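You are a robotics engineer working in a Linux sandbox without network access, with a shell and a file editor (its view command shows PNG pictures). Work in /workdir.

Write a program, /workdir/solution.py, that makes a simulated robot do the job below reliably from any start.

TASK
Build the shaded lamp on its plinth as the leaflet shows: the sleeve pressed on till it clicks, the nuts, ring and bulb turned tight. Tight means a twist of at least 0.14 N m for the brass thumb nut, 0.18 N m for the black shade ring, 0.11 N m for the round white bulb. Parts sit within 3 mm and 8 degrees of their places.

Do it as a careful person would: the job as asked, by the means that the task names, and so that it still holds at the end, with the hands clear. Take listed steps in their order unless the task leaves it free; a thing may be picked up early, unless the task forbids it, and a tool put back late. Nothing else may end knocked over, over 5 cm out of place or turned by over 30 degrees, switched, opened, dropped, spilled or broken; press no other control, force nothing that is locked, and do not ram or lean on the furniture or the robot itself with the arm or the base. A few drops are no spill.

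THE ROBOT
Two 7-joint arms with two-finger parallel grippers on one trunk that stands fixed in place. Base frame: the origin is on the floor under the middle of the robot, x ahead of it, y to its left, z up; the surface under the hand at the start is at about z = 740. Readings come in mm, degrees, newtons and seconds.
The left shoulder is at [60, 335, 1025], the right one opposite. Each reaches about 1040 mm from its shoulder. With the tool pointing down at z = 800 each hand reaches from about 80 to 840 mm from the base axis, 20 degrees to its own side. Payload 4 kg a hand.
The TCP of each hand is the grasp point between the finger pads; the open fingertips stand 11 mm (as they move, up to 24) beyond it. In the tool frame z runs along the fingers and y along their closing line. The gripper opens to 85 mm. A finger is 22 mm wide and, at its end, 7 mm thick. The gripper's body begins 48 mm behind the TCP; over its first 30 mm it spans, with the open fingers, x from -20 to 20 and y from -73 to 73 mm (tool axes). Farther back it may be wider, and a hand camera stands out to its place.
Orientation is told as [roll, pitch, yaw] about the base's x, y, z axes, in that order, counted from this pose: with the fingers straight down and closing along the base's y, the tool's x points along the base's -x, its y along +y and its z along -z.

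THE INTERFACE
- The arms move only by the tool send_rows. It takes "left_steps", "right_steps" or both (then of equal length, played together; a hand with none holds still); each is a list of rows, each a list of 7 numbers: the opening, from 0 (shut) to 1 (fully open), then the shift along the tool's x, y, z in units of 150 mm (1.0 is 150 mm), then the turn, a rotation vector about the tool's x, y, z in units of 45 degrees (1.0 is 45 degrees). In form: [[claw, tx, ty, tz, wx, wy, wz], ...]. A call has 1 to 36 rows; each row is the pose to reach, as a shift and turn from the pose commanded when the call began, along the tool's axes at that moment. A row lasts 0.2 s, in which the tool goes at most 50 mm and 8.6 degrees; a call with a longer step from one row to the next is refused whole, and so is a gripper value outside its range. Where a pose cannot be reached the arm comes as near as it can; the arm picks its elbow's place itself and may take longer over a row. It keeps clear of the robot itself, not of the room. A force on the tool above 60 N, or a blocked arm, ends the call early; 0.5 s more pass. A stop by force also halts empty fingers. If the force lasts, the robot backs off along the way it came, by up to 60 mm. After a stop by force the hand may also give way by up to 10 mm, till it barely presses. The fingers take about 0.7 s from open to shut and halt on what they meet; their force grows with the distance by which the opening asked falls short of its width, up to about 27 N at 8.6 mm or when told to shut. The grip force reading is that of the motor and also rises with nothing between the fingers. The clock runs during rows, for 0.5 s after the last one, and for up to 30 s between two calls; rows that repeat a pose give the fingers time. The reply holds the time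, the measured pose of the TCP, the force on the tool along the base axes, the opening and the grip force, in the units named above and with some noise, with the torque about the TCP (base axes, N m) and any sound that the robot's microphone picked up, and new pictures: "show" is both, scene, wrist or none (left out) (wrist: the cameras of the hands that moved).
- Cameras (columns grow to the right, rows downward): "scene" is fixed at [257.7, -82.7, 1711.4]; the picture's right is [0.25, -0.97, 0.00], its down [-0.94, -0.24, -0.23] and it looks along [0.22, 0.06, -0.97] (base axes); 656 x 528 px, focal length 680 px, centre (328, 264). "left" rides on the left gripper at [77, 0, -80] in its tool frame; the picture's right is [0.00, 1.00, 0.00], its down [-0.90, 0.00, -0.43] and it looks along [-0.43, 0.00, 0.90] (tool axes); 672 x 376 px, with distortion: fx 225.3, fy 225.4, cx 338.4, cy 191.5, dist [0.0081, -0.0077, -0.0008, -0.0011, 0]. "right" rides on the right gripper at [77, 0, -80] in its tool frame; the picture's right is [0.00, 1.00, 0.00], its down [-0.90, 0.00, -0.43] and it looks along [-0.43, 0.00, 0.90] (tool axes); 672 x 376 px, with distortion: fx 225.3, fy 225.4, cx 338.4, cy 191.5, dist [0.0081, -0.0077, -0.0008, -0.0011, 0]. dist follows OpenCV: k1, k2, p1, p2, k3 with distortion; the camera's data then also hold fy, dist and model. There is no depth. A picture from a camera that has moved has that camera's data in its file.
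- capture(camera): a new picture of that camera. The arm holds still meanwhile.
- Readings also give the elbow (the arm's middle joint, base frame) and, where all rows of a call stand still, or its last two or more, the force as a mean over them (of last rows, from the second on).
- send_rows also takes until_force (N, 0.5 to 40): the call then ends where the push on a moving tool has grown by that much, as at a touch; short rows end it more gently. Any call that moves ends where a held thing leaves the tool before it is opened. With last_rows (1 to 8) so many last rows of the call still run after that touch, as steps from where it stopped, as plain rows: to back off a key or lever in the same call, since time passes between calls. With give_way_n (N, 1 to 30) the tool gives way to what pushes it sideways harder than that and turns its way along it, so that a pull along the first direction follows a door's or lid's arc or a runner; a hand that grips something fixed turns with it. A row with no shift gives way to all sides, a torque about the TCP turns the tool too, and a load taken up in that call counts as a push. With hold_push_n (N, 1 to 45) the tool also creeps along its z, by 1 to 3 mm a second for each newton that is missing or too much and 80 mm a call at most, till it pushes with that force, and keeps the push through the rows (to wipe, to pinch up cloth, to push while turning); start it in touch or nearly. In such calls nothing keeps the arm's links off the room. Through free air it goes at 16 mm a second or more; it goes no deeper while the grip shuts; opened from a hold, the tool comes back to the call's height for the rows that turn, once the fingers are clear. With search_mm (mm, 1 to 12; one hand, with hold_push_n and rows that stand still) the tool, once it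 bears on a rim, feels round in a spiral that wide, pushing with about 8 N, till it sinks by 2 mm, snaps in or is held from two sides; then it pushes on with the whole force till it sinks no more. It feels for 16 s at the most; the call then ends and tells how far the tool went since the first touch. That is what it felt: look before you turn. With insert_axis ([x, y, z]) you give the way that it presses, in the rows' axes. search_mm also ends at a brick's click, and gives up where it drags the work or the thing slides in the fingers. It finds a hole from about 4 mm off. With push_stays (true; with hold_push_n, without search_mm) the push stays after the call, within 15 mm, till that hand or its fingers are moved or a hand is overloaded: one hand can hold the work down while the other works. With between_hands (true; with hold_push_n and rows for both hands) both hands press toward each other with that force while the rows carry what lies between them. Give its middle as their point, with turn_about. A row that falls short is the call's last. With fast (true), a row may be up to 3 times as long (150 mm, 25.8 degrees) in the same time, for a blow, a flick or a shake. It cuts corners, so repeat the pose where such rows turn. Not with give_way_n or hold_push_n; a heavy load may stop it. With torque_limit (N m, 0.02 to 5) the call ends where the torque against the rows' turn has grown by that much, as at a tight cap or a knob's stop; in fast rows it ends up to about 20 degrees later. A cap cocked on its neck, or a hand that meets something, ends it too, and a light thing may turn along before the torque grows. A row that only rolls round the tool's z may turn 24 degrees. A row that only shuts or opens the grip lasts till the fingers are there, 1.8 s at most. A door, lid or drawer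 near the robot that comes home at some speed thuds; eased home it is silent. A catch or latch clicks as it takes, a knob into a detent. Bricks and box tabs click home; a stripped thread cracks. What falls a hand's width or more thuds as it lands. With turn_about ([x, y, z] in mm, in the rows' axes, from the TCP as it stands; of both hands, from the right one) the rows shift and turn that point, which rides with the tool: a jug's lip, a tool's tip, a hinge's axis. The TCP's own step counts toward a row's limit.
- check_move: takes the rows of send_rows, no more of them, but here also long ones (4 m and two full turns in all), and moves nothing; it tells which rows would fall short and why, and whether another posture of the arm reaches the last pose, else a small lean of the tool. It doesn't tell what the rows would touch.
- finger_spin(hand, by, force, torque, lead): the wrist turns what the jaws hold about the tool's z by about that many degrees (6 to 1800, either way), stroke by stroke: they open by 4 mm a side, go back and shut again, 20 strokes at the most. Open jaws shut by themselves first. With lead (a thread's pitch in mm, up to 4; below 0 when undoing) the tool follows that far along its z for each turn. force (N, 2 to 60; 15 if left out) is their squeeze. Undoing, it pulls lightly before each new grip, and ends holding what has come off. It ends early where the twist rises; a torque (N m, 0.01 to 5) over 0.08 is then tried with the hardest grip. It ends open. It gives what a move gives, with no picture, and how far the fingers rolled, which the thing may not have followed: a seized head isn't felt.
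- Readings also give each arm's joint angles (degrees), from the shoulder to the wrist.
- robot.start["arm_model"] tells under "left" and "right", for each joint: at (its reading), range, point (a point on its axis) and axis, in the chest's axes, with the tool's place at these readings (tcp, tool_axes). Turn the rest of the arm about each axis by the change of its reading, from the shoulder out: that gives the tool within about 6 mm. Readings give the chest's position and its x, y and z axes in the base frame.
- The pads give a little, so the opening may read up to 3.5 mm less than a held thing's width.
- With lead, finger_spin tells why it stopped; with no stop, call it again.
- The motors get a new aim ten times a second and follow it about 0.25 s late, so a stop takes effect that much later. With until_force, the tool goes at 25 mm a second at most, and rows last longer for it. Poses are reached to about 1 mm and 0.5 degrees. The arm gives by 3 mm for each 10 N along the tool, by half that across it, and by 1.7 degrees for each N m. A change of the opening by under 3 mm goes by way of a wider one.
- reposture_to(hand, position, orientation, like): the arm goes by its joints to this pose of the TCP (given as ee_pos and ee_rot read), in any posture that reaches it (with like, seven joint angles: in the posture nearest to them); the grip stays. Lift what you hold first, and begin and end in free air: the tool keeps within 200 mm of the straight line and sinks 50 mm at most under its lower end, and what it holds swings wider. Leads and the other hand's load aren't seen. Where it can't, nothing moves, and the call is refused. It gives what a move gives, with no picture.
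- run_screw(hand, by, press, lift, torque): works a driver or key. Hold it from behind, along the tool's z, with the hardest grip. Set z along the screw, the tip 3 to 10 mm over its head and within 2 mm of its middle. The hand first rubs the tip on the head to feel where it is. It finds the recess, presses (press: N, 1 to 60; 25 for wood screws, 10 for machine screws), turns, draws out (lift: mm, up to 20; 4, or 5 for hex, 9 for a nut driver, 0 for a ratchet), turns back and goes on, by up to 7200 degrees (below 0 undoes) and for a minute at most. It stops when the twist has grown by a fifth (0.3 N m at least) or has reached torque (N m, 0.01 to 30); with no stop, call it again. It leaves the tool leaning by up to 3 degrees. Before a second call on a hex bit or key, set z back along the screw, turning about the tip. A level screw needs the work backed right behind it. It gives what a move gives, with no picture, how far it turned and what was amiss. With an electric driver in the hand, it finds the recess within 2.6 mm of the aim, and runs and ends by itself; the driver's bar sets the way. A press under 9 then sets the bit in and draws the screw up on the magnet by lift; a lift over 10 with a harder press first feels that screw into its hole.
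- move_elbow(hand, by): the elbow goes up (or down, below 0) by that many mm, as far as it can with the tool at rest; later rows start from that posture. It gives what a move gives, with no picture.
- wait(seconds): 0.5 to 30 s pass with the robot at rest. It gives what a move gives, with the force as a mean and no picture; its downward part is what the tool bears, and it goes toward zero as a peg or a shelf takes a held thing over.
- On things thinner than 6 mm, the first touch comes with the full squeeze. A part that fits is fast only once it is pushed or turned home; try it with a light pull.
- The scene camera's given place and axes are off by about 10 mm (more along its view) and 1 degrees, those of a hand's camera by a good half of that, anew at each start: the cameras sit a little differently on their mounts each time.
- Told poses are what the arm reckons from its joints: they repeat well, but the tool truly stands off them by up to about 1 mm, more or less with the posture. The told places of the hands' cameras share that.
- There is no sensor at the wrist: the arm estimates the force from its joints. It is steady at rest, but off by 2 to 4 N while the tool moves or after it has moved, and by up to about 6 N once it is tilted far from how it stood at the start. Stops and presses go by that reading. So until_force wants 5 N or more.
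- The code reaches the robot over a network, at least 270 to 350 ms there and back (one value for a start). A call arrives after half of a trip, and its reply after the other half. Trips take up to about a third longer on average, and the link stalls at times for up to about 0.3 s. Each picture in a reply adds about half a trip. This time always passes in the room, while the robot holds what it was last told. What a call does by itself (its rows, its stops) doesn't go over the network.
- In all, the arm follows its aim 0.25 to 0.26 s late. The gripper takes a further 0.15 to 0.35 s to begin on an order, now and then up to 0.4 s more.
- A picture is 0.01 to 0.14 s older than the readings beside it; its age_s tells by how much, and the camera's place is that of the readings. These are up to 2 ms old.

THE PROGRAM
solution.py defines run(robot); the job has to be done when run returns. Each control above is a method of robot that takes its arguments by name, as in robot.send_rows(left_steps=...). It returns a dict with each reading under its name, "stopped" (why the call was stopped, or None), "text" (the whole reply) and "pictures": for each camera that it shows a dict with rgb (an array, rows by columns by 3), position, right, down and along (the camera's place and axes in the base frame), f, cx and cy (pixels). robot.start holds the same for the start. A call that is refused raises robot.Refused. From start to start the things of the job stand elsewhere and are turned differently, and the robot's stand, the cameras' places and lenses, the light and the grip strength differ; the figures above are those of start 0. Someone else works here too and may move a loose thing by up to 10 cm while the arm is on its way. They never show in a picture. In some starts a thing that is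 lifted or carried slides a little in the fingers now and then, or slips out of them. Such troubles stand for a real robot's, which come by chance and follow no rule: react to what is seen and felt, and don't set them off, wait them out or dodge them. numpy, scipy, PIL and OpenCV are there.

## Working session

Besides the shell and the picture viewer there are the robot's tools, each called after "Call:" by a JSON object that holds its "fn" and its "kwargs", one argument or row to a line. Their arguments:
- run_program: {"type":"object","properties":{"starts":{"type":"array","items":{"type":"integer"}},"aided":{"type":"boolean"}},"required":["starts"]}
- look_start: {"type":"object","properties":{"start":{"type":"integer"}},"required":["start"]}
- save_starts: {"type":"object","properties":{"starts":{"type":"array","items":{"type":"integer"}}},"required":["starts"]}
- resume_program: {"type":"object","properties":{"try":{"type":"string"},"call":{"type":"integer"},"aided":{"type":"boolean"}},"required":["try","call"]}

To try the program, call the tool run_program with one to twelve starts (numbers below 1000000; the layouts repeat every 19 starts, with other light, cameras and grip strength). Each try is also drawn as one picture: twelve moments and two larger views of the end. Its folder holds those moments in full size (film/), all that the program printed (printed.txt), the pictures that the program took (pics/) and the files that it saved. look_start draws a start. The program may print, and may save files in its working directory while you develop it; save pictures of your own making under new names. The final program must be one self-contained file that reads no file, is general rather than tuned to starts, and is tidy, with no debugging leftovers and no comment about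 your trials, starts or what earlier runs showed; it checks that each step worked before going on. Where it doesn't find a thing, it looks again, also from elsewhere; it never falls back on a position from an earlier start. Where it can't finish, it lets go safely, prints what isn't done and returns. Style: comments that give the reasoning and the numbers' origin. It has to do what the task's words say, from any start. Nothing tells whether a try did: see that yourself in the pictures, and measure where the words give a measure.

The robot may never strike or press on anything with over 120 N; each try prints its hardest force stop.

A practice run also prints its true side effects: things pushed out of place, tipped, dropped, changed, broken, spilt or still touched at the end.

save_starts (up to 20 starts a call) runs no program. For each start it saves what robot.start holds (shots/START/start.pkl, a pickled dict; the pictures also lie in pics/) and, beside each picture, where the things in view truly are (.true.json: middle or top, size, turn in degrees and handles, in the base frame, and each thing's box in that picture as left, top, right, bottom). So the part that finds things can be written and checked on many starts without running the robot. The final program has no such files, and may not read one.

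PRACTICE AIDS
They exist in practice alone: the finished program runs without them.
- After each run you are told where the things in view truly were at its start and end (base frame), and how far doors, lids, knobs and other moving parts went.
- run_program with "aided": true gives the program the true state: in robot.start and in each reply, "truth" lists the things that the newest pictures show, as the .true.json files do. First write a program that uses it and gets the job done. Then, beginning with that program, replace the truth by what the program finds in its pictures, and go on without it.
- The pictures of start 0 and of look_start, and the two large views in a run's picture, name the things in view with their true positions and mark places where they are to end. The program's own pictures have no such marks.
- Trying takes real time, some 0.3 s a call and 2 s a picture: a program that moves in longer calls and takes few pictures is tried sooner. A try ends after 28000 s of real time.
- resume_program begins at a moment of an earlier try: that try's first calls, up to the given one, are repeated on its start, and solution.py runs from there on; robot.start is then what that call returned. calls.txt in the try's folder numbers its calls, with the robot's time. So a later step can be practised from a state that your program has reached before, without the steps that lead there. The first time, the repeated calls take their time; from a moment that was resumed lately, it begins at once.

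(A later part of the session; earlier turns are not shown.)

```bash
cd /workdir; for f in runs/033*/log.txt; do grep -n -B3 "heard: pop" $f | grep -v '^--' | sed -E "s/^[0-9]+[-:] *([0-9]+)\/ *[0-9]+ +/\1 /; s/, /,/g" | cut -c1-150 | awk -v f=${f:14:3} '{a[NR%4]=$0} /heard/ {print f": "a[(NR-1)%4]; print "     "$0}'; done; grep -E '^ *(92[0-9]|93[0-9]|940)/' runs/033_start170/log.txt | sed -E "s/^ *([0-9]+)\/ *[0-9]+ +/\1 /; s/, /,/g" | cut -c1-170
```

```text
156: 963 501 R 1  [424.9,59.4,875.0] [0.2,0.0,42.5] F [-0.2,1.5,0.4] Tz -0.16 w 44.8 2.6 j [79,135]  
     969 502 R 25  [425.0,58.9,875.2] [-0.1,-0.1,102.2] F [0.5,-0.9,-0.1] Tz -0.07 w 44.8 2.6 j [58,-126]  ['heard: pop']
159: 1001 531 R 1  [526.0,60.7,833.2] [0.2,0.1,161.6] F [-4.3,-0.6,-2.0] Tz -0.17 w 55.9 1.2 j [63,-52]  
     1003 532 R 1  [526.3,61.7,833.6] [-0.2,0.3,161.6] F [-3.0,-1.8,-1.7] Tz -0.13 w 55.5 15.9 j [63,-52]  ['heard: pop']
159: 1197 651 R 1  [525.4,62.0,874.3] [-0.3,0.0,29.5] F [-0.6,-2.3,0.8] Tz 0.01 w 44.8 0.9 j [74,149]  
     1203 652 R 25  [525.0,62.7,873.6] [0.1,0.1,89.5] F [-1.0,0.1,0.0] Tz -0.09 w 44.8 0.8 j [70,-118]  ['heard: pop']
159: 1301 703 R 1  [525.1,62.7,872.7] [0.1,-0.1,30.7] F [-1.5,-0.6,-1.8] Tz -0.13 w 52.2 0.1 j [74,150]  
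     1302 704 R 1  [525.3,62.4,874.0] [0.1,-0.1,30.7] F [-2.0,-0.5,-0.5] Tz -0.13 w 44.8 1.8 j [74,150]  ['heard: pop']
159: 1396 pic right
     1399 754 R 7  [533.1,-114.6,911.5] [0.3,-8.0,-20.2] F [-0.5,-1.1,-0.7] Tz -0.1 w 85.1 0.0 j [58,111]  ['heard: pop']
161: 878 454 R 1  [575.3,9.6,874.2] [0.1,0.1,5.4] F [0.4,0.7,-0.7] Tz -0.04 w 44.9 1.4 j [74,135]  
     883 455 R 25  [575.1,9.7,874.7] [-0.2,-0.1,65.3] F [1.5,-1.2,-0.6] Tz -0.01 w 44.9 1.8 j [73,-133]  ['heard: pop']
163: 938 479 R 3  [424.3,111.0,874.5] [-0.2,0.1,35.7] F [2.2,0.2,1.9] Tz 0.13 w 52.4 0.0 j [75,135]  
     940 480 R 1  [424.7,110.7,874.3] [-0.3,0.1,35.4] F [1.3,-1.0,1.5] Tz 0.13 w 44.9 3.4 j [75,135]  ['heard: pop']
163: 1041 532 R 1  [424.6,111.2,872.4] [0.1,-0.1,45.8] F [-0.5,1.1,0.1] Tz 0.09 w 52.4 0.0 j [71,150]  
     1043 533 R 1  [425.1,110.9,872.5] [0.1,-0.1,45.8] F [0.0,-0.8,2.3] Tz -0.02 w 44.9 2.3 j [71,150]  ['heard: pop']
165: 963 505 L 1  [525.9,60.2,868.3] [-0.1,-0.2,-71.3] F [0.9,1.5,2.3] Tz 0.12 w 44.8 2.7 j [61,-120]  
     969 506 L 25  [525.5,60.2,868.8] [0.1,-0.3,-11.4] F [-0.2,2.0,2.0] Tz 0.1 w 44.8 2.4 j [65,134]  ['heard: pop']
165: 1070 566 L 1  [525.6,60.2,865.5] [-0.1,0.2,-135.6] F [0.5,1.3,1.0] Tz 0.14 w 44.8 1.8 j [59,-62]  
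     1072 567 L 9  [525.8,59.9,865.3] [0.1,-0.4,118.3] F [0.6,1.0,0.9] Tz 0.16 w 44.8 1.8 j [58,27]  ['heard: pop']
166: 842 450 L 1  [575.6,-41.1,874.4] [0.2,0.0,-75.0] F [0.0,-0.6,1.2] Tz 0.02 w 44.8 1.8 j [75,-128]  
     848 451 L 25  [575.2,-40.8,874.7] [0.0,-0.1,-15.1] F [-0.2,0.1,2.0] Tz -0.01 w 44.8 2.6 j [76,144]  ['heard: pop']
167: 929 494 L 5  [425.9,-38.4,865.3] [-0.2,0.2,-153.5] F [-1.5,-0.3,-1.2] Tz 0.04 w 44.9 1.7 j [56,-68]  
     931 495 L 1  [425.9,-38.4,865.8] [0.0,0.2,-153.6] F [-0.8,0.4,-1.1] Tz 0.03 w 51.6 0.2 j [55,-68]  ['heard: pop']
170: 930 467 L 1  [476.3,-90.7,874.2] [0.1,0.0,-73.2] F [0.4,0.2,0.5] Tz 0.05 w 44.9 4.2 j [70,-134]  
     936 468 L 25  [476.6,-90.5,874.0] [0.1,-0.1,-13.4] F [-0.9,0.4,0.8] Tz -0.09 w 44.9 4.4 j [70,130]  ['heard: pop']
170: 1022 518 L 1  [476.3,-90.1,872.4] [-0.2,-0.1,-63.3] F [-2.4,2.7,1.9] Tz 0.05 w 44.9 5.0 j [69,-144]  
     1028 519 L 25  [476.8,-90.4,872.1] [0.0,-0.2,-3.6] F [0.3,-2.1,0.7] Tz 0.06 w 44.9 3.8 j [70,118]  ['heard: pop']
170: 1114 569 L 1  [476.4,-90.4,872.1] [-0.3,-0.1,-63.7] F [-0.4,-1.1,3.3] Tz 0.03 w 44.9 2.8 j [69,-144]  
     1119 570 L 25  [476.6,-90.6,871.4] [0.0,-0.2,-3.6] F [-0.3,0.9,1.4] Tz -0.01 w 44.9 3.0 j [70,119]  ['heard: pop']
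170: 1202 620 L 1  [476.6,-90.4,868.6] [-0.1,0.1,-63.4] F [0.2,0.5,1.0] Tz -0.04 w 44.9 7.8 j [69,-144]  
     1208 621 L 25  [476.7,-90.4,869.4] [-0.2,0.0,-3.4] F [1.6,0.9,1.2] Tz -0.04 w 44.9 3.8 j [70,118]  ['heard: pop']
922 461 L 17 f9 [475.1,-91.5,873.9] [-0.2,-0.3,75.1] F [1.3,-0.7,3.1] Tz 0.02 w 52.0 0.1 j [66,51]  
922 > find_axis bulb
922 pic left
926 463 L 15  [475.3,-91.4,873.8] [0.0,0.1,-105.0] F [-0.2,0.7,1.2] Tz 0.03 w 52.0 0.0 j [68,-106]  
926 pic left
926 < find_axis [476.12 -90.38] was [475.0,-91.1,808.2] z 808.4 share 0.45 [476.1,-90.4,847.6] tilt 0 | err [1.1,-0.4,0.6] true tilt 0
928 465 L 3  [475.2,-91.5,874.1] [0.1,-0.1,-73.1] F [0.9,0.3,0.3] Tz 0.11 w 52.0 0.0 j [70,-134]  
929 466 L 1  [476.1,-90.7,873.9] [0.1,0.0,-73.2] F [0.1,-0.5,0.3] Tz 0.06 w 52.0 0.0 j [70,-134]  
930 467 L 1  [476.3,-90.7,874.2] [0.1,0.0,-73.2] F [0.4,0.2,0.5] Tz 0.05 w 44.9 4.2 j [70,-134]  
936 468 L 25  [476.6,-90.5,874.0] [0.1,-0.1,-13.4] F [-0.9,0.4,0.8] Tz -0.09 w 44.9 4.4 j [70,130]  ['heard: pop']
938 469 L 1  [476.5,-90.5,874.0] [0.0,-0.1,-13.2] F [-0.3,0.3,0.2] Tz -0.09 w 51.7 0.0 j [70,129]  
938 470 L 1  [476.5,-90.5,874.0] [0.0,-0.1,-13.2] F [-0.6,0.2,0.3] Tz -0.07 w 51.7 0.0 j [70,129]  
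940 471 L 2  [475.7,-90.5,914.1] [0.0,-0.1,-13.3] F [-0.6,0.0,-0.7] Tz -0.01 w 52.0 0.1 j [75,131]  
940 < screw tight False left 6.0
940 > inspect bulb
```

```bash
cd /workdir; wc -l dev/src/*.py
```

```text
  250 dev/src/a_geo.py
   65 dev/src/b_shapes.py
  219 dev/src/c_view.py
  216 dev/src/d_find.py
  202 dev/src/e_arm.py
  661 dev/src/f_job.py
 1613 total
```

```bash
cd /workdir; cat dev/src/f_job.py
```

```text
# ---------------------------------------------------------------- choosing a grasp

def grasps(part, leaning):
    """Ways to hold a part, as (cost, grasp, hold): the tool's poses in the part's frame as the
    fingers close, and once they have lifted it. They close along the part's y. Leaning about
    that line, or holding the part off its middle, makes room."""
    height, width, beyond = part.grip

    def tool(point, axes, short=0):
        return Pose(point + (beyond - short - fingertip(width)) * axes[:, 2], axes)

    if part.shape is SHADE:
        # Too wide for the jaws, it is pinched by its wall, which leans by 49 degrees. Where there
        # is no room for so flat a hand, a steeper one tips the shade as it lifts it.
        return [(4 * (49 - lean), *[tool([54, 0, height], tool_axes(a, 0, 90)).spun(flip) for a in (lean, 49)])
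                for lean in (49, 41, 33) for flip in (0, 180)]
    ways = []
    for lean, aside, short in itertools.product(range(-170, 181, 10) if leaning else [0],
                                                (0, 15, -15, 30, -30) if part.shape is HOLDER else (0, 4, -4, 8, -8), (0, 2)):
        axes = tool_axes(pitch=lean)
        grasp = tool((height * UP if abs(lean) < 110 else part.shape.middle) + aside * axes[:, 0], axes, short)
        ways.append((0.3 * abs(lean) + (2 if part.shape.round else 1) * abs(aside) + 5 * short, grasp, grasp))
    return sorted(ways, key=lambda way: way[0])


@dataclass
class Plan:
    arm: Arm
    grasp: Pose
    hold: Pose
    opening: float
    start: Pose     # the part as it lies, and where it goes, each spun to suit the arm
    goal: Pose
    final: bool     # it goes onto the lamp, rather than onto the mat for a better hold


class Job:
    def __init__(self, robot):
        self.link = Link(robot)
        self.arms = [Arm(self.link, side) for side in ('left', 'right')]
        self.arm = self.arms[0]     # the one at work; the other keeps out of the way
        self.parts = kit()
        self.plinth = Part('plinth', PLINTH, 'wood', (0, 0, 0), 0, None, home=True)
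        self.bench = None

    def things(self, but=None):
        """All that is known to lie on the bench."""
        return [t for t in [self.plinth] + self.parts if t.pose is not None and t not in (but, self.arm.held)]

    def lamp(self):
        return [t for t in self.things() if t.home]

    def base_of(self, part):
        """The part that this one is centred by."""
        shape = PLINTH if part.shape in (HOLDER, NUT) else HOLDER if part.shape in (INSERT, SLEEVE) else SLEEVE
        return next(t for t in self.lamp() if t.shape is shape)

    def seat(self, part):
        base = self.base_of(part)
        return base.pose @ Pose(np.subtract(part.seat, base.seat))

    # ------------------------------------------------------------ getting about

    def use(self, arm):
        for other in self.arms:
            if other is not arm and other.pose.gap(other.rest)[0] > 30:
                self.arm = other
                self.park()
        self.arm = arm
        if arm and arm.flipped:
            self.straighten()

    def straighten(self):
        """Lifts the empty hand well clear, and takes a plain posture."""
        arm = self.arm
        arm.send([arm.row(arm.aim.inverse() @ pose)
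                  for pose in arm.route(arm.aim, arm.aim.shifted(max(1000 - arm.aim.p[2], 1) * UP), 25)])
        arm.unwind()

    def park(self):
        try:
            self.travel(self.arm.rest)
        except Trouble:
            self.straighten()
            self.travel(self.arm.rest)

    def headroom(self):
        """A function that tells how far the hand and its load would be above everything."""
        arm, above = self.arm, self.bench.relief(self.things(), 8)
        points = np.vstack([*hand_points(round(arm.width)), *([arm.in_hand(arm.held.shape.rims)] if arm.held else [])])
        return lambda pose: above(pose(points)).min()

    def travel(self, goal):
        """Goes straight to the goal, rising over what is in the way from a row before it to a
        row behind it. A load is carried as low as is clear, so that it can't fall far."""
        arm, room = self.arm, self.headroom()
        step, clear = (20, 12 + arm.held.grip[2]) if arm.held else (35, 15)
        line = [arm.aim] + arm.route(arm.aim, goal, step)
        z, rows = np.array([pose.p[2] for pose in line]), np.arange(len(line))
        apart = abs(rows[:, None] - rows)
        least = (z + clear - [room(pose) for pose in line] - step * np.maximum(apart - 1, 0)).max(1)
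        heights = np.maximum(least, np.clip(z[[0, -1]] - step * apart[:, [0, -1]], z.min(), None).max(1) if arm.held else z)
        path = [pose.shifted(rise * UP) for pose, rise in zip(line, heights - z)]
        up, down = (bool(rise > 0.5) for rise in (heights - z)[[0, -1]])
        # A corner's pose is given twice, or the arm, which lags, would cut it.
        arm.follow((arm.route(line[0], path[0], step) + path[:1]) * up + path[1:]
                   + (path[-1:] + arm.route(path[-1], goal, step)) * down)

    # ------------------------------------------------------------ looking

    def look(self, pose, aim):
        """Three pictures of the aim: from 65 mm to either side of the tool's pose, and from there."""
        arm, room, views = self.arm, self.headroom(), []
        side = 65 * unit(np.cross(UP, aim - pose([77, 0, -80])))
        side *= 1 if side @ (arm.pose.p - pose.p) > 0 else -1
        back = self.bench.board.R[:, 0]
        for shift in (side, -side, 0 * side):
            if arm.held:    # not over the gap behind the plinth, where a hand could not follow it
                shift = shift - max(shift @ back - 10, 0) * back
            place = pose.shifted(shift)
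            if arm.strain(place) == math.inf:
                place = pose.shifted(0.4 * shift + 25 * UP)
            try:
                self.travel(place.shifted(max(16 - room(place), 0) * UP))
            except Trouble as trouble:
                if 'fell short' not in str(trouble) or not np.any(shift):
                    raise
            views.append(arm.view())
            if arm.held and np.any(shift):
                views[-1].block((arm.pose @ arm.in_hand)(arm.held.shape.rims))
        return views

    def look_round(self, arm, askew=0):
        """Pictures of the arm's half of the bench from all sides. The fingers pass over the
        tallest part, the standing bulb."""
        self.use(arm)
        arm.grip(85)
        board, views = self.bench.board, []
        for u, v, yaw, pitch, roll, distance in ((0, 60, 20, 5, 0, 330), (50, 0, 20, 0, 18, 240), (70, 180, 20, -8, 0, 250),
                                                 (-90, 190, 40, 8, 0, 230), (0, 220, 95, 0, 0, 250),
                                                 (-90, 170, 160, -5, 0, 260), (-80, 20, 190, -5, 10, 260)):
            aim, places = board([u, v * arm.out, BOARD.height]), []
            for more_yaw, more_pitch, farther in itertools.product((0, 25, -25, 50), (0, 12, -12), (0, 50, 100)):
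                R = board.R @ tool_axes(roll * arm.out, pitch + more_pitch, (yaw + askew + more_yaw) * arm.out)
                place = Pose(aim - R @ ([77, 0, -80] + (distance + farther) * np.array([-0.27, 0, 0.96])), R)
                cost = arm.strain(place) + 0.4 * abs(more_yaw) + abs(more_pitch) + 0.3 * farther
                if cost < math.inf and place.p[2] > board.p[2] + 130:
                    places.append((cost, place))
            if places:
                try:
                    self.travel(min(places, key=lambda p: p[0])[1])
                except Trouble as trouble:
                    if 'fell short' not in str(trouble):
                        raise
                views.append(arm.view())
        return views

    def survey(self):
        """Finds the board, calibrates both hand cameras on it, and finds the plinth and the parts."""
        views = {arm: [arm.view(self.link.reading['pictures'][arm.side])] for arm in self.arms}
        for x in (400, 520, 300):
            for arm in self.arms:
                arm.unwind(x)
                views[arm].append(arm.view())
                arm.mat = mat_colour(views[arm])
                for view in views[arm]:
                    view.mat, view.maps = arm.mat, {}
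            board = find_board(sum(views.values(), []), TABLE)
            if board:
                break
        else:
            raise Trouble('the work board is not to be seen')
        self.bench, spots = Bench(board, np.zeros((0, 3))), []
        for arm in self.arms:
            views[arm] = views[arm][-1:]
            for askew in (0, 30):
                views[arm] += self.look_round(arm, askew)
                calibration = calibrate(views[arm])
                if calibration:
                    arm.mount = calibration[0]
                    spots.append(calibration[1])
                    break
            else:
                raise Trouble(f'the {arm.side} camera shows too little to calibrate it')
        every = sum(views.values(), [])
        board = find_board(every, TABLE) or board
        for way in board.R.T[:2]:
            board = best_fit(BOARD, board, np.outer((0, 4.5, -4.5), way), every, (5, 5, 3), (0.01, 0.01, 2))[0]

        # Calibration leaves a camera's place along the tool unsure by 2 mm, so both cameras are
        # made to agree on the board's height: the table's stated one, if they bear that out.
        heights = [fit(BOARD, board, views[arm], (2, 2, 3), (0.01, 0.01, 0.3), 2.5)[0].p[2] for arm in self.arms]
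        board.p[2] = TABLE if abs(np.mean(heights) - TABLE) < 3.5 else np.mean(heights)
        mat = board(sheet_of_points(np.arange(-110, 110, 6), np.arange(-255, 255, 6), BOARD.height))
        for arm, height in zip(self.arms, heights):
            arm.mount[:3] += (height - board.p[2]) * np.array([0, -0.43, 0.9])
            shown = [(view, *view.project(mat)) for view in views[arm]]
            arm.mat = np.median(np.vstack([lookup(v.rgb, uv)[v.sees(uv, d) & (d < 380)] for v, uv, d in shown]), 0)
            for view in views[arm]:
                view.remount(arm.mount)
                view.mat, view.maps = arm.mat, {}
        board = fit(BOARD, board, every, (2, 2, 0.01), (0.01, 0.01, 0.5), 2)[0]
        self.bench = Bench(board, np.vstack(spots))
        self.plinth.pose, share, _ = fit(PLINTH, board @ Pose([PLINTH_BACK, 0, BOARD.height], turn(UP, 90)),
                                         every, (1.5, 1.5, 0.3), (0.01, 0.01, 1), 2)
        if share < 0.25:
            raise Trouble('the plinth is not in its blocks')
        self.find_missing(every)
        if any(part.pose is None for part in self.parts):
            self.find_missing(every + sum((self.look_round(arm, 45) for arm in self.arms[::-1]), []))

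    def places(self, round_about=None, radius=0):
        """Points within some radius, or over the lamp's end of the table, up to the next board."""
        board = self.bench.board
        u, v, _ = (10, 0, 0) if round_about is None else board.inverse()(round_about)
        far_u, far_v = (180, 288) if round_about is None else (radius, radius)
        return board(sheet_of_points(np.arange(u - far_u, u + far_u, 3), np.arange(v - far_v, v + far_v, 3), 0))

    def find_missing(self, views):
        """The big parts go first, so that a small one is not taken for a feature of theirs."""
        for part in sorted(self.parts, key=lambda p: -p.shape.size):
            if part.pose is None:
                part.pose = locate(part, views, self.bench, self.things(), self.places())

    def find(self, part, views):
        """Looks for a loose part as far round its last place as it may have been moved, then all
        over the bench."""
        was, part.pose = part.pose, None
        if was:
            part.pose = locate(part, views, self.bench, self.things(), self.places(was(part.shape.middle), 130), was)
            if part.pose:
                return
        views = list(views)
        for askew, arm in itertools.product((0, 45), sorted(self.arms, key=lambda a: a is not self.arm)):
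            views += self.look_round(arm, askew)
            self.find_missing(views)
            if part.pose:
                return
        raise Trouble(f'the {part.name} is not to be seen')

    def keep_track(self, views, but):
        """Follows any other loose part that should show in these pictures and has been moved."""
        for part in self.things(but):
            middle = part.pose(part.shape.middle)
            shown = [v for v in views if v.sees(*v.project(middle)) and np.linalg.norm(v.pose.p - middle) < 300]
            if not part.home and len(shown) > 1 and likeness(part, middle[None], part.pose.R[None], shown)[0][0] < 0.3:
                part.pose = locate(part, views, self.bench, self.things(part), self.places(middle, 130)) or part.pose

    def find_lamp(self, part, views, covers=()):
        """Measures anew, with the hand as it is now held, the part that this one is centred by."""
        base, lamp = self.base_of(part), self.lamp()
        covers = [t for t in lamp if t not in (base, part)] + list(covers)
        pose, share, amount = fit(base.shape, base.pose, views, (1.5, 1.5, 1), (0.01, 0.01, 0.01 if base.shape.round else 0.7), 3, covers)
        if share > 0.2:
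            moved = pose.shifted((base.pose.p[2] - pose.p[2]) * UP) @ base.pose.inverse()     # its height is known
            for thing in lamp:
                thing.pose = moved @ thing.pose

    def see_held(self, view):
        """Measures how the part sits in the fingers. One picture can't tell near from far, but the
        pads fix it sideways and it can only have slid downward."""
        arm, part = self.arm, self.arm.held
        expected, tries = arm.pose @ arm.in_hand, []
        shift, twist = ((3, 3, 3), (6, 6, 6)) if part.shape is SHADE else ((0.15, 0.7, 4), (0.5, 4, 0.3))
        for slid in (0, 4, 8):
            pose, share, _ = fit(part.shape, expected.shifted(-slid * UP), [view], shift, twist, 4, axes=arm.pose.R)
            tries.append((share - 0.01 * slid, pose))
        share, pose = max(tries, key=lambda t: t[0])
        if share > 0.25:
            if part.shape is not SHADE and angle(pose.axis, expected.axis) < 4:
                pose = fit(part.shape, Pose(pose(part.shape.middle) - expected.R @ part.shape.middle, expected.R),
                           [view], shift, (0.01,) * 3, 2, axes=arm.pose.R)[0]
            arm.in_hand = arm.pose.inverse() @ pose

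    # ------------------------------------------------------------ planning

    def free_spots(self, part):
        """A few places on the mat with room round them, near the plinth, which both arms reach."""
        points = self.bench.board(sheet_of_points(np.arange(-135, 136, 5), np.arange(-280, 281, 5), BOARD.height))
        flat = abs(self.bench.relief(self.things(part), 0)(points)) < 0.5
        room = 5 * cv2.distanceTransform(np.uint8(flat), cv2.DIST_L2, 5) - part.shape.radius * (1 if part.shape.round else 0.6)
< truncated lines 284-357 >
... * UP), there, there.shifted(40 * UP),
                         (plan.goal @ plan.hold).shifted((part.entry + 20) * UP), plan.goal @ plan.hold]
                if arm.reaches(sum((arm.route(a, b) for a, b in zip(stops, stops[1:])), [])):
                    return plan
        return None

    # ------------------------------------------------------------ handling

    def pick_up(self, part):
        """Looks at the part from where the hand starts its approach, as it may have been moved."""
        if part.pose is None:
            self.find(part, [])
        for looks in range(4):
            plan, middle = self.plan(part), part.pose(part.shape.middle)
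            ready = plan.start @ plan.grasp @ Pose(-55 * UP) if plan else self.over(middle + 90 * UP)
            arm = self.arm
            arm.grip(plan.opening if plan else 85)
            far, turned = arm.pose.gap(ready)
            if looks == 3 or looks and far < 35 and turned < 25:
                break
            views = self.look(ready, middle)
            self.find(part, views)
            self.keep_track(views, part)
        if not plan:
            raise Trouble(f'neither hand can get at the {part.name}')
        there = plan.start @ plan.grasp
        self.travel(ready)
        part.misses += ((there, plan.opening),)
        met = arm.feel(there, 9, 4)
        if met and arm.pose.gap(there)[0] > 3.5:
            arm.move(ready)
            raise Trouble(f'the fingers met something on the way to the {part.name}')
        if met:
            arm.move(arm.pose.shifted(UP))
        off = (arm.pose.inverse() @ there).p * [1, 0, 1]   # closing centres it along y
        arm.grip(0)
        if not max(part.grip[1] - 3.5, 1.2) < arm.width < part.grip[1] + 3 + plan.grasp.gap(plan.hold)[1] / 4:
            trouble = Trouble(f'the fingers closed to {arm.width} mm on the {part.name}')
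            arm.grip(plan.opening)
            arm.move(ready)
            raise trouble
        arm.held, arm.in_hand = part, Pose(off) @ plan.hold.inverse()
        part.pose, part.misses = plan.start, ()
        return plan

    def let_go(self):
        """Opens a little and draws back along the fingers, which clears the shade's rim too."""
        arm, part = self.arm, self.arm.held
        part.pose, arm.held = arm.pose @ arm.in_hand, None
        arm.grip(part.grip[1] + 8)
        arm.move(arm.pose @ Pose(-35 * UP), 12)

    def set_down(self, goal):
        arm = self.arm
        self.travel((goal @ arm.in_hand.inverse()).shifted(20 * UP))
        before = arm.in_hand
        self.see_held(arm.view())
        slid = (arm.pose @ before).p[2] - (arm.pose @ arm.in_hand).p[2]
        arm.feel((goal @ before.inverse()).shifted((max(slid, 0) - 1) * UP))
        self.let_go()

    def put_on(self, part, spun):
        """Lowers the held part onto the lamp. If it stops on a rim, it is lifted, and tried again
        after a new look, a little to one side."""
        arm = self.arm
        # A nut is set on its stud. The ring and the bulb are let go 3 mm short of their thread:
        # as that takes hold it jerks them, which in a hard grip can pop the sleeve's catch.
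        short = 3 if part.shape in (RING, BULB) else 0
        level = (part.thread.length if part.thread else 0) + short
        aside = [(0, 0)] + [(r * math.cos(a), r * math.sin(a)) for r, first in ((1.0, 0), (1.9, 0.8))
                            for a in first + np.arange(4) * math.pi / 2]

        def tool(height, x=0, y=0):
            return Pose(self.seat(part).p + [x, y, height], spun.R) @ arm.in_hand.inverse()

        for x, y in aside:
            views = self.look(tool(part.entry + 18), self.seat(part).p)
            self.see_held(views[-1])
            views[-1].block((arm.pose @ arm.in_hand)(part.shape.rims))
            self.find_lamp(part, views)
            if not part.shape.round:
                spun = min((self.seat(part).spun(s) for s in (0, 180)), key=lambda seat: seat.gap(spun)[1])
            arm.move(tool(part.entry + 4, x, y))
            arm.feel(tool(level - (0 if short else 2.5), x, y), 6)
            left = (arm.pose @ arm.in_hand).p[2] - self.seat(part).p[2] - level
            if part.shape is SLEEVE and left < 5 and not self.link.clicked:
                arm.feel(tool(-7, x, y), 18, 1)
            if part.shape is NUT and left < 3.5:
                # It may stand on the stud's tip, only 2 mm higher: a small stir lets it drop on.
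                arm.follow([arm.aim.shifted(turn(UP, a) @ [1.2 * (a < 400), 0, -1.5]) for a in range(0, 406, 45)])
            if self.link.clicked if part.shape is SLEEVE else left < 3.5:
                part.placed, part.tight, part.left = True, False, level - short
                return self.let_go()
            arm.move(arm.pose.shifted((part.entry + 6 - level - left) * UP), 8)
        raise Trouble(f'the {part.name} does not go on')

    def over(self, point):
        """Chooses the arm, and the upright pose of its tool with the TCP at that point."""
        poses = [(arm.strain(pose) + 0.05 * arm.pose.gap(pose)[1] + 15 * (arm is not self.arm), arm, pose)
                 for arm in self.arms for pose in (Pose(point, tool_axes(yaw=yaw)) for yaw in range(0, 360, 15))]
        _, arm, pose = min(poses, key=lambda p: p[0])
        self.use(arm)
        return pose

    def inspect(self, part):
        """How far above its seat the part stands on the lamp; None if it is not there."""
        pose = self.over(self.seat(part).p + (part.shape.height + 55) * UP)
        self.arm.grip(max(self.arm.opening, 60))
        views = self.look(pose, self.seat(part).p)
        part.home = False
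        self.find_lamp(part, views, [part])
        seat, lamp = self.seat(part), self.lamp()
        travel = part.thread.length if part.thread else 3
        pose, share, _ = max((fit(part.shape, seat.shifted(height * UP), views, (1.5, 1.5, 3), (3, 3, 0.5), 3, lamp)
                              for height in (0, travel / 2, travel)), key=lambda f: f[1])
        off = seat.inverse() @ pose
        if share < 0.25 or math.hypot(*off.p[:2]) > 3.5 or off.tilt > 10:
            part.placed = False
            self.find(part, views)
            return None
        part.pose = seat.shifted(off.p[2] * UP)
        return off.p[2]

    def reach_round(self, part, left):
        """Brings the open fingers down round a part that stands on the lamp, that far above its
        seat. Returns where the TCP is to be when the part is home."""
        height, width, beyond = part.grip
        pose = self.over(self.seat(part).p + (height - beyond + fingertip(width) + left) * UP)
        arm = self.arm
        arm.grip(width + 8)
        self.travel(pose.shifted((part.shape.height - height + beyond + 16) * UP))
        if arm.feel(pose, 9, 3):
            raise Trouble(f'the fingers met something on the way to the {part.name}')
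        return pose.p - left * UP

    def draw_off(self, part):
        self.arm.grip(part.grip[1] + 8)
        self.arm.move(self.arm.aim.shifted(40 * UP))

    def find_axis(self, part):
        """Where the part's axis is, for the open hand round it, to 0.2 mm: the camera's error
        cancels between two pictures taken half a turn apart."""
        arm = self.arm
        if arm.wound < 20:
            arm.roll(25 - arm.wound)
            arm.trim()
        views = [arm.view()]
        arm.roll(-180)
        arm.trim()
        pose, share, _ = fit(part.shape, part.pose, views + [arm.view()], (2, 2, 2), (0.01,) * 3, 3, self.lamp())
        return (pose if share > 0.2 else part.pose).p[:2]

    def screw(self, part, seen):
        """Runs the part down its thread, of which so much was seen to be left, and tightens it.

        The arm's joints stick and slip by half a mm, and the sleeve's catch lets go when 3 N push
        the bulb aside, or 5 N the ring. Hence a well centred hand, and a grip light enough to
        slide while the part runs free; only the last few degrees are turned in a firm one. The
        grip caps the twist, so nothing can be stripped."""
        thread, width, smooth = part.thread, part.grip[1], part.shape is BULB
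        # Light strokes go on past the seat, but not on the ring: slipping over its flats jolts it.
        margin, light, firm = 45 if part.shape is RING else -60, thread.light, thread.firm
        part.left = max(part.left, seen - 1.5)
        home, arm = self.reach_round(part, max(part.left, 0)), self.arm
        home[:2] = self.find_axis(part)
        least = min(part.left, 0) - 1.5 * thread.pitch
        for _ in range(30):
            free = part.left / thread.pitch * 360 - margin
            need = min(free, 300) if free > 20 else 30 if smooth else 90
            if arm.wound + 0.9 * need > 150 and arm.wound > -110:
                arm.roll((-135 - arm.wound) / 0.9)      # the last joint, of +-175, takes 0.9 of a roll
                arm.trim()
            arm.move(Pose(home + max(part.left, 0) * UP, swing(arm.aim.axis, -UP) @ arm.aim.R))
            if free > 20:
                # The bulb is left to slide down between the pads, which lightens the plinth.
                arm.squeeze(width, light)
                rolled = arm.roll(need, 0 if smooth else thread.pitch)
                light += np.clip(thread.light - arm.grip_force, -0.5, 1.5) * smooth
                arm.grip(width + 7)
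            elif part.shape is NUT:
                # The proof: its eight flats, 1.6 mm narrower than its corners, force the pads apart
                # as they slip round it. That takes 8.4 mm times their squeeze, even with no friction.
                arm.squeeze(width - 1.4, firm)
                widths, rolled = [arm.width], 0
                while rolled < need - 5 and not part.tight:
                    rolled += arm.roll(15, 0, 5)
                    widths.append(arm.width)
                    part.tight = arm.width > min(widths) + 0.8 and rolled > 50
                arm.grip(width + 7)
            else:
                arm.squeeze(width, firm)
                rolled = arm.roll(14, 0, 4) if smooth else arm.roll(need, thread.pitch * (part.left > 0), 4, torque_limit=0.18)
                # The proof: 2.5 mm more at the pads wind the arm up till they slip. The reading is
                # off by 0.1 N m, but nearly alike with the fingers shut and open.
                arm.roll(math.degrees(5 / width), 0, 5)
                twist = arm.twist()
                arm.grip(width + 7)
                twist -= arm.twist()
                part.tight = twist > thread.tight + 0.04
                if twist > thread.tight / 2:
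                    firm = min(1.15 * firm, 1.5 * thread.firm)
                elif smooth:
                    margin -= 120
            part.left -= rolled / 360 * thread.pitch
            if part.tight or part.left < least or self.sleeve_is_loose():
                break
        self.draw_off(part)

    def sleeve_is_loose(self):
        return any(part.placed for part in self.parts if part.shape is SLEEVE) and not self.link.clicked

    def click_home(self):
        """Presses the sleeve on again. Its catch takes only after it has been lifted clear, which
        is done by the topmost part that is fixed to it."""
        part = [part for part in self.parts if part.placed and part.shape in (SLEEVE, RING, BULB)][-1]
        left = self.inspect(part)
        if left is None:
            raise Trouble(f'the {part.name} is no longer on the lamp')
        self.reach_round(part, left)
        arm = self.arm
        pose = Pose([*self.find_axis(part), arm.aim.p[2]], arm.aim.R)
        arm.move(pose)
        arm.grip(0)
        arm.move(pose.shifted(12 * UP), 3)
        arm.feel(pose.shifted(-UP), 12)
        if part.shape is BULB:
            # A push through the bulb tips the sleeve, so the fingertips go past it onto the ring.
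            arm.grip(48)
            ring = self.parts[-2]
            pose = pose.shifted((self.seat(ring).p[2] + RING.height + fingertip(48) - pose.p[2]) * UP)
            arm.feel(pose, 10, 3)
        if not self.link.clicked:
            arm.feel(pose.shifted(-10 * UP), 18, 1)
        arm.send([arm.row(arm.aim.inverse() @ pose.shifted(2 * UP))], 'left the tool')
        self.draw_off(part)

    def mount(self, part):
        """One of the leaflet's steps, taken on from wherever the part has got to."""
        if self.sleeve_is_loose():
            self.click_home()
        left = self.inspect(part) if part.placed else None
        if left is None:
            for _ in range(4):
                plan = self.pick_up(part)
                if plan.final:
                    break
                self.set_down(plan.goal)
            else:
                raise Trouble(f'the {part.name} will not stand upright')
            self.put_on(part, plan.goal)
            left = self.inspect(part)
        if left is not None and part.thread and not part.tight and not self.sleeve_is_loose():
            self.screw(part, left)
            left = self.inspect(part)
        if self.sleeve_is_loose():
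            raise Trouble("the sleeve's catch let go")
        if left is None or left > 2.5:
            part.placed = left is not None and part.thread is not None
            part.tight = False
            raise Trouble(f'the {part.name} is not on its seat')
        if part.thread and not part.tight:
            raise Trouble(f'the {part.name} is not yet tight')
        part.home = True

    def recover(self):
        """Leaves the hand empty, clear and in a plain posture. What it held goes back where it lay."""
        arm, part = self.arm, self.arm.held
        if part and arm.width < max(part.grip[1] - 6, 1):
            part.pose, arm.held = arm.pose @ arm.in_hand, None      # it slipped out near here
        if arm.held:
            self.set_down(part.pose)
        elif arm.width > 1:
            arm.grip(max(arm.opening, arm.width + 7 * (arm.width > arm.opening + 1)))
        self.straighten()

    def build(self):
        self.survey()
        for part in self.parts:
            for attempt in range(TRIES):
                try:
                    if attempt:
                        self.recover()
                    self.mount(part)
                    break
                except Trouble as trouble:
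                    print(f'The {part.name} is not on yet: {trouble}.')
            else:
                raise Trouble(f'{TRIES} tries at the {part.name} failed')
            print(f'The {part.name} is on.')


def run(robot):
    job = Job(robot)
    try:
        job.build()
        print('The lamp is built.')
    except Trouble as trouble:
        print(f'Stopped: {trouble}. Not done:', ', '.join(part.name for part in job.parts if not part.home))
    try:
        if job.bench:
            if not job.parts[-1].home:
                job.recover()
            job.use(None)
    except Trouble as trouble:
        print(f'The hands are not parked: {trouble}.')
```

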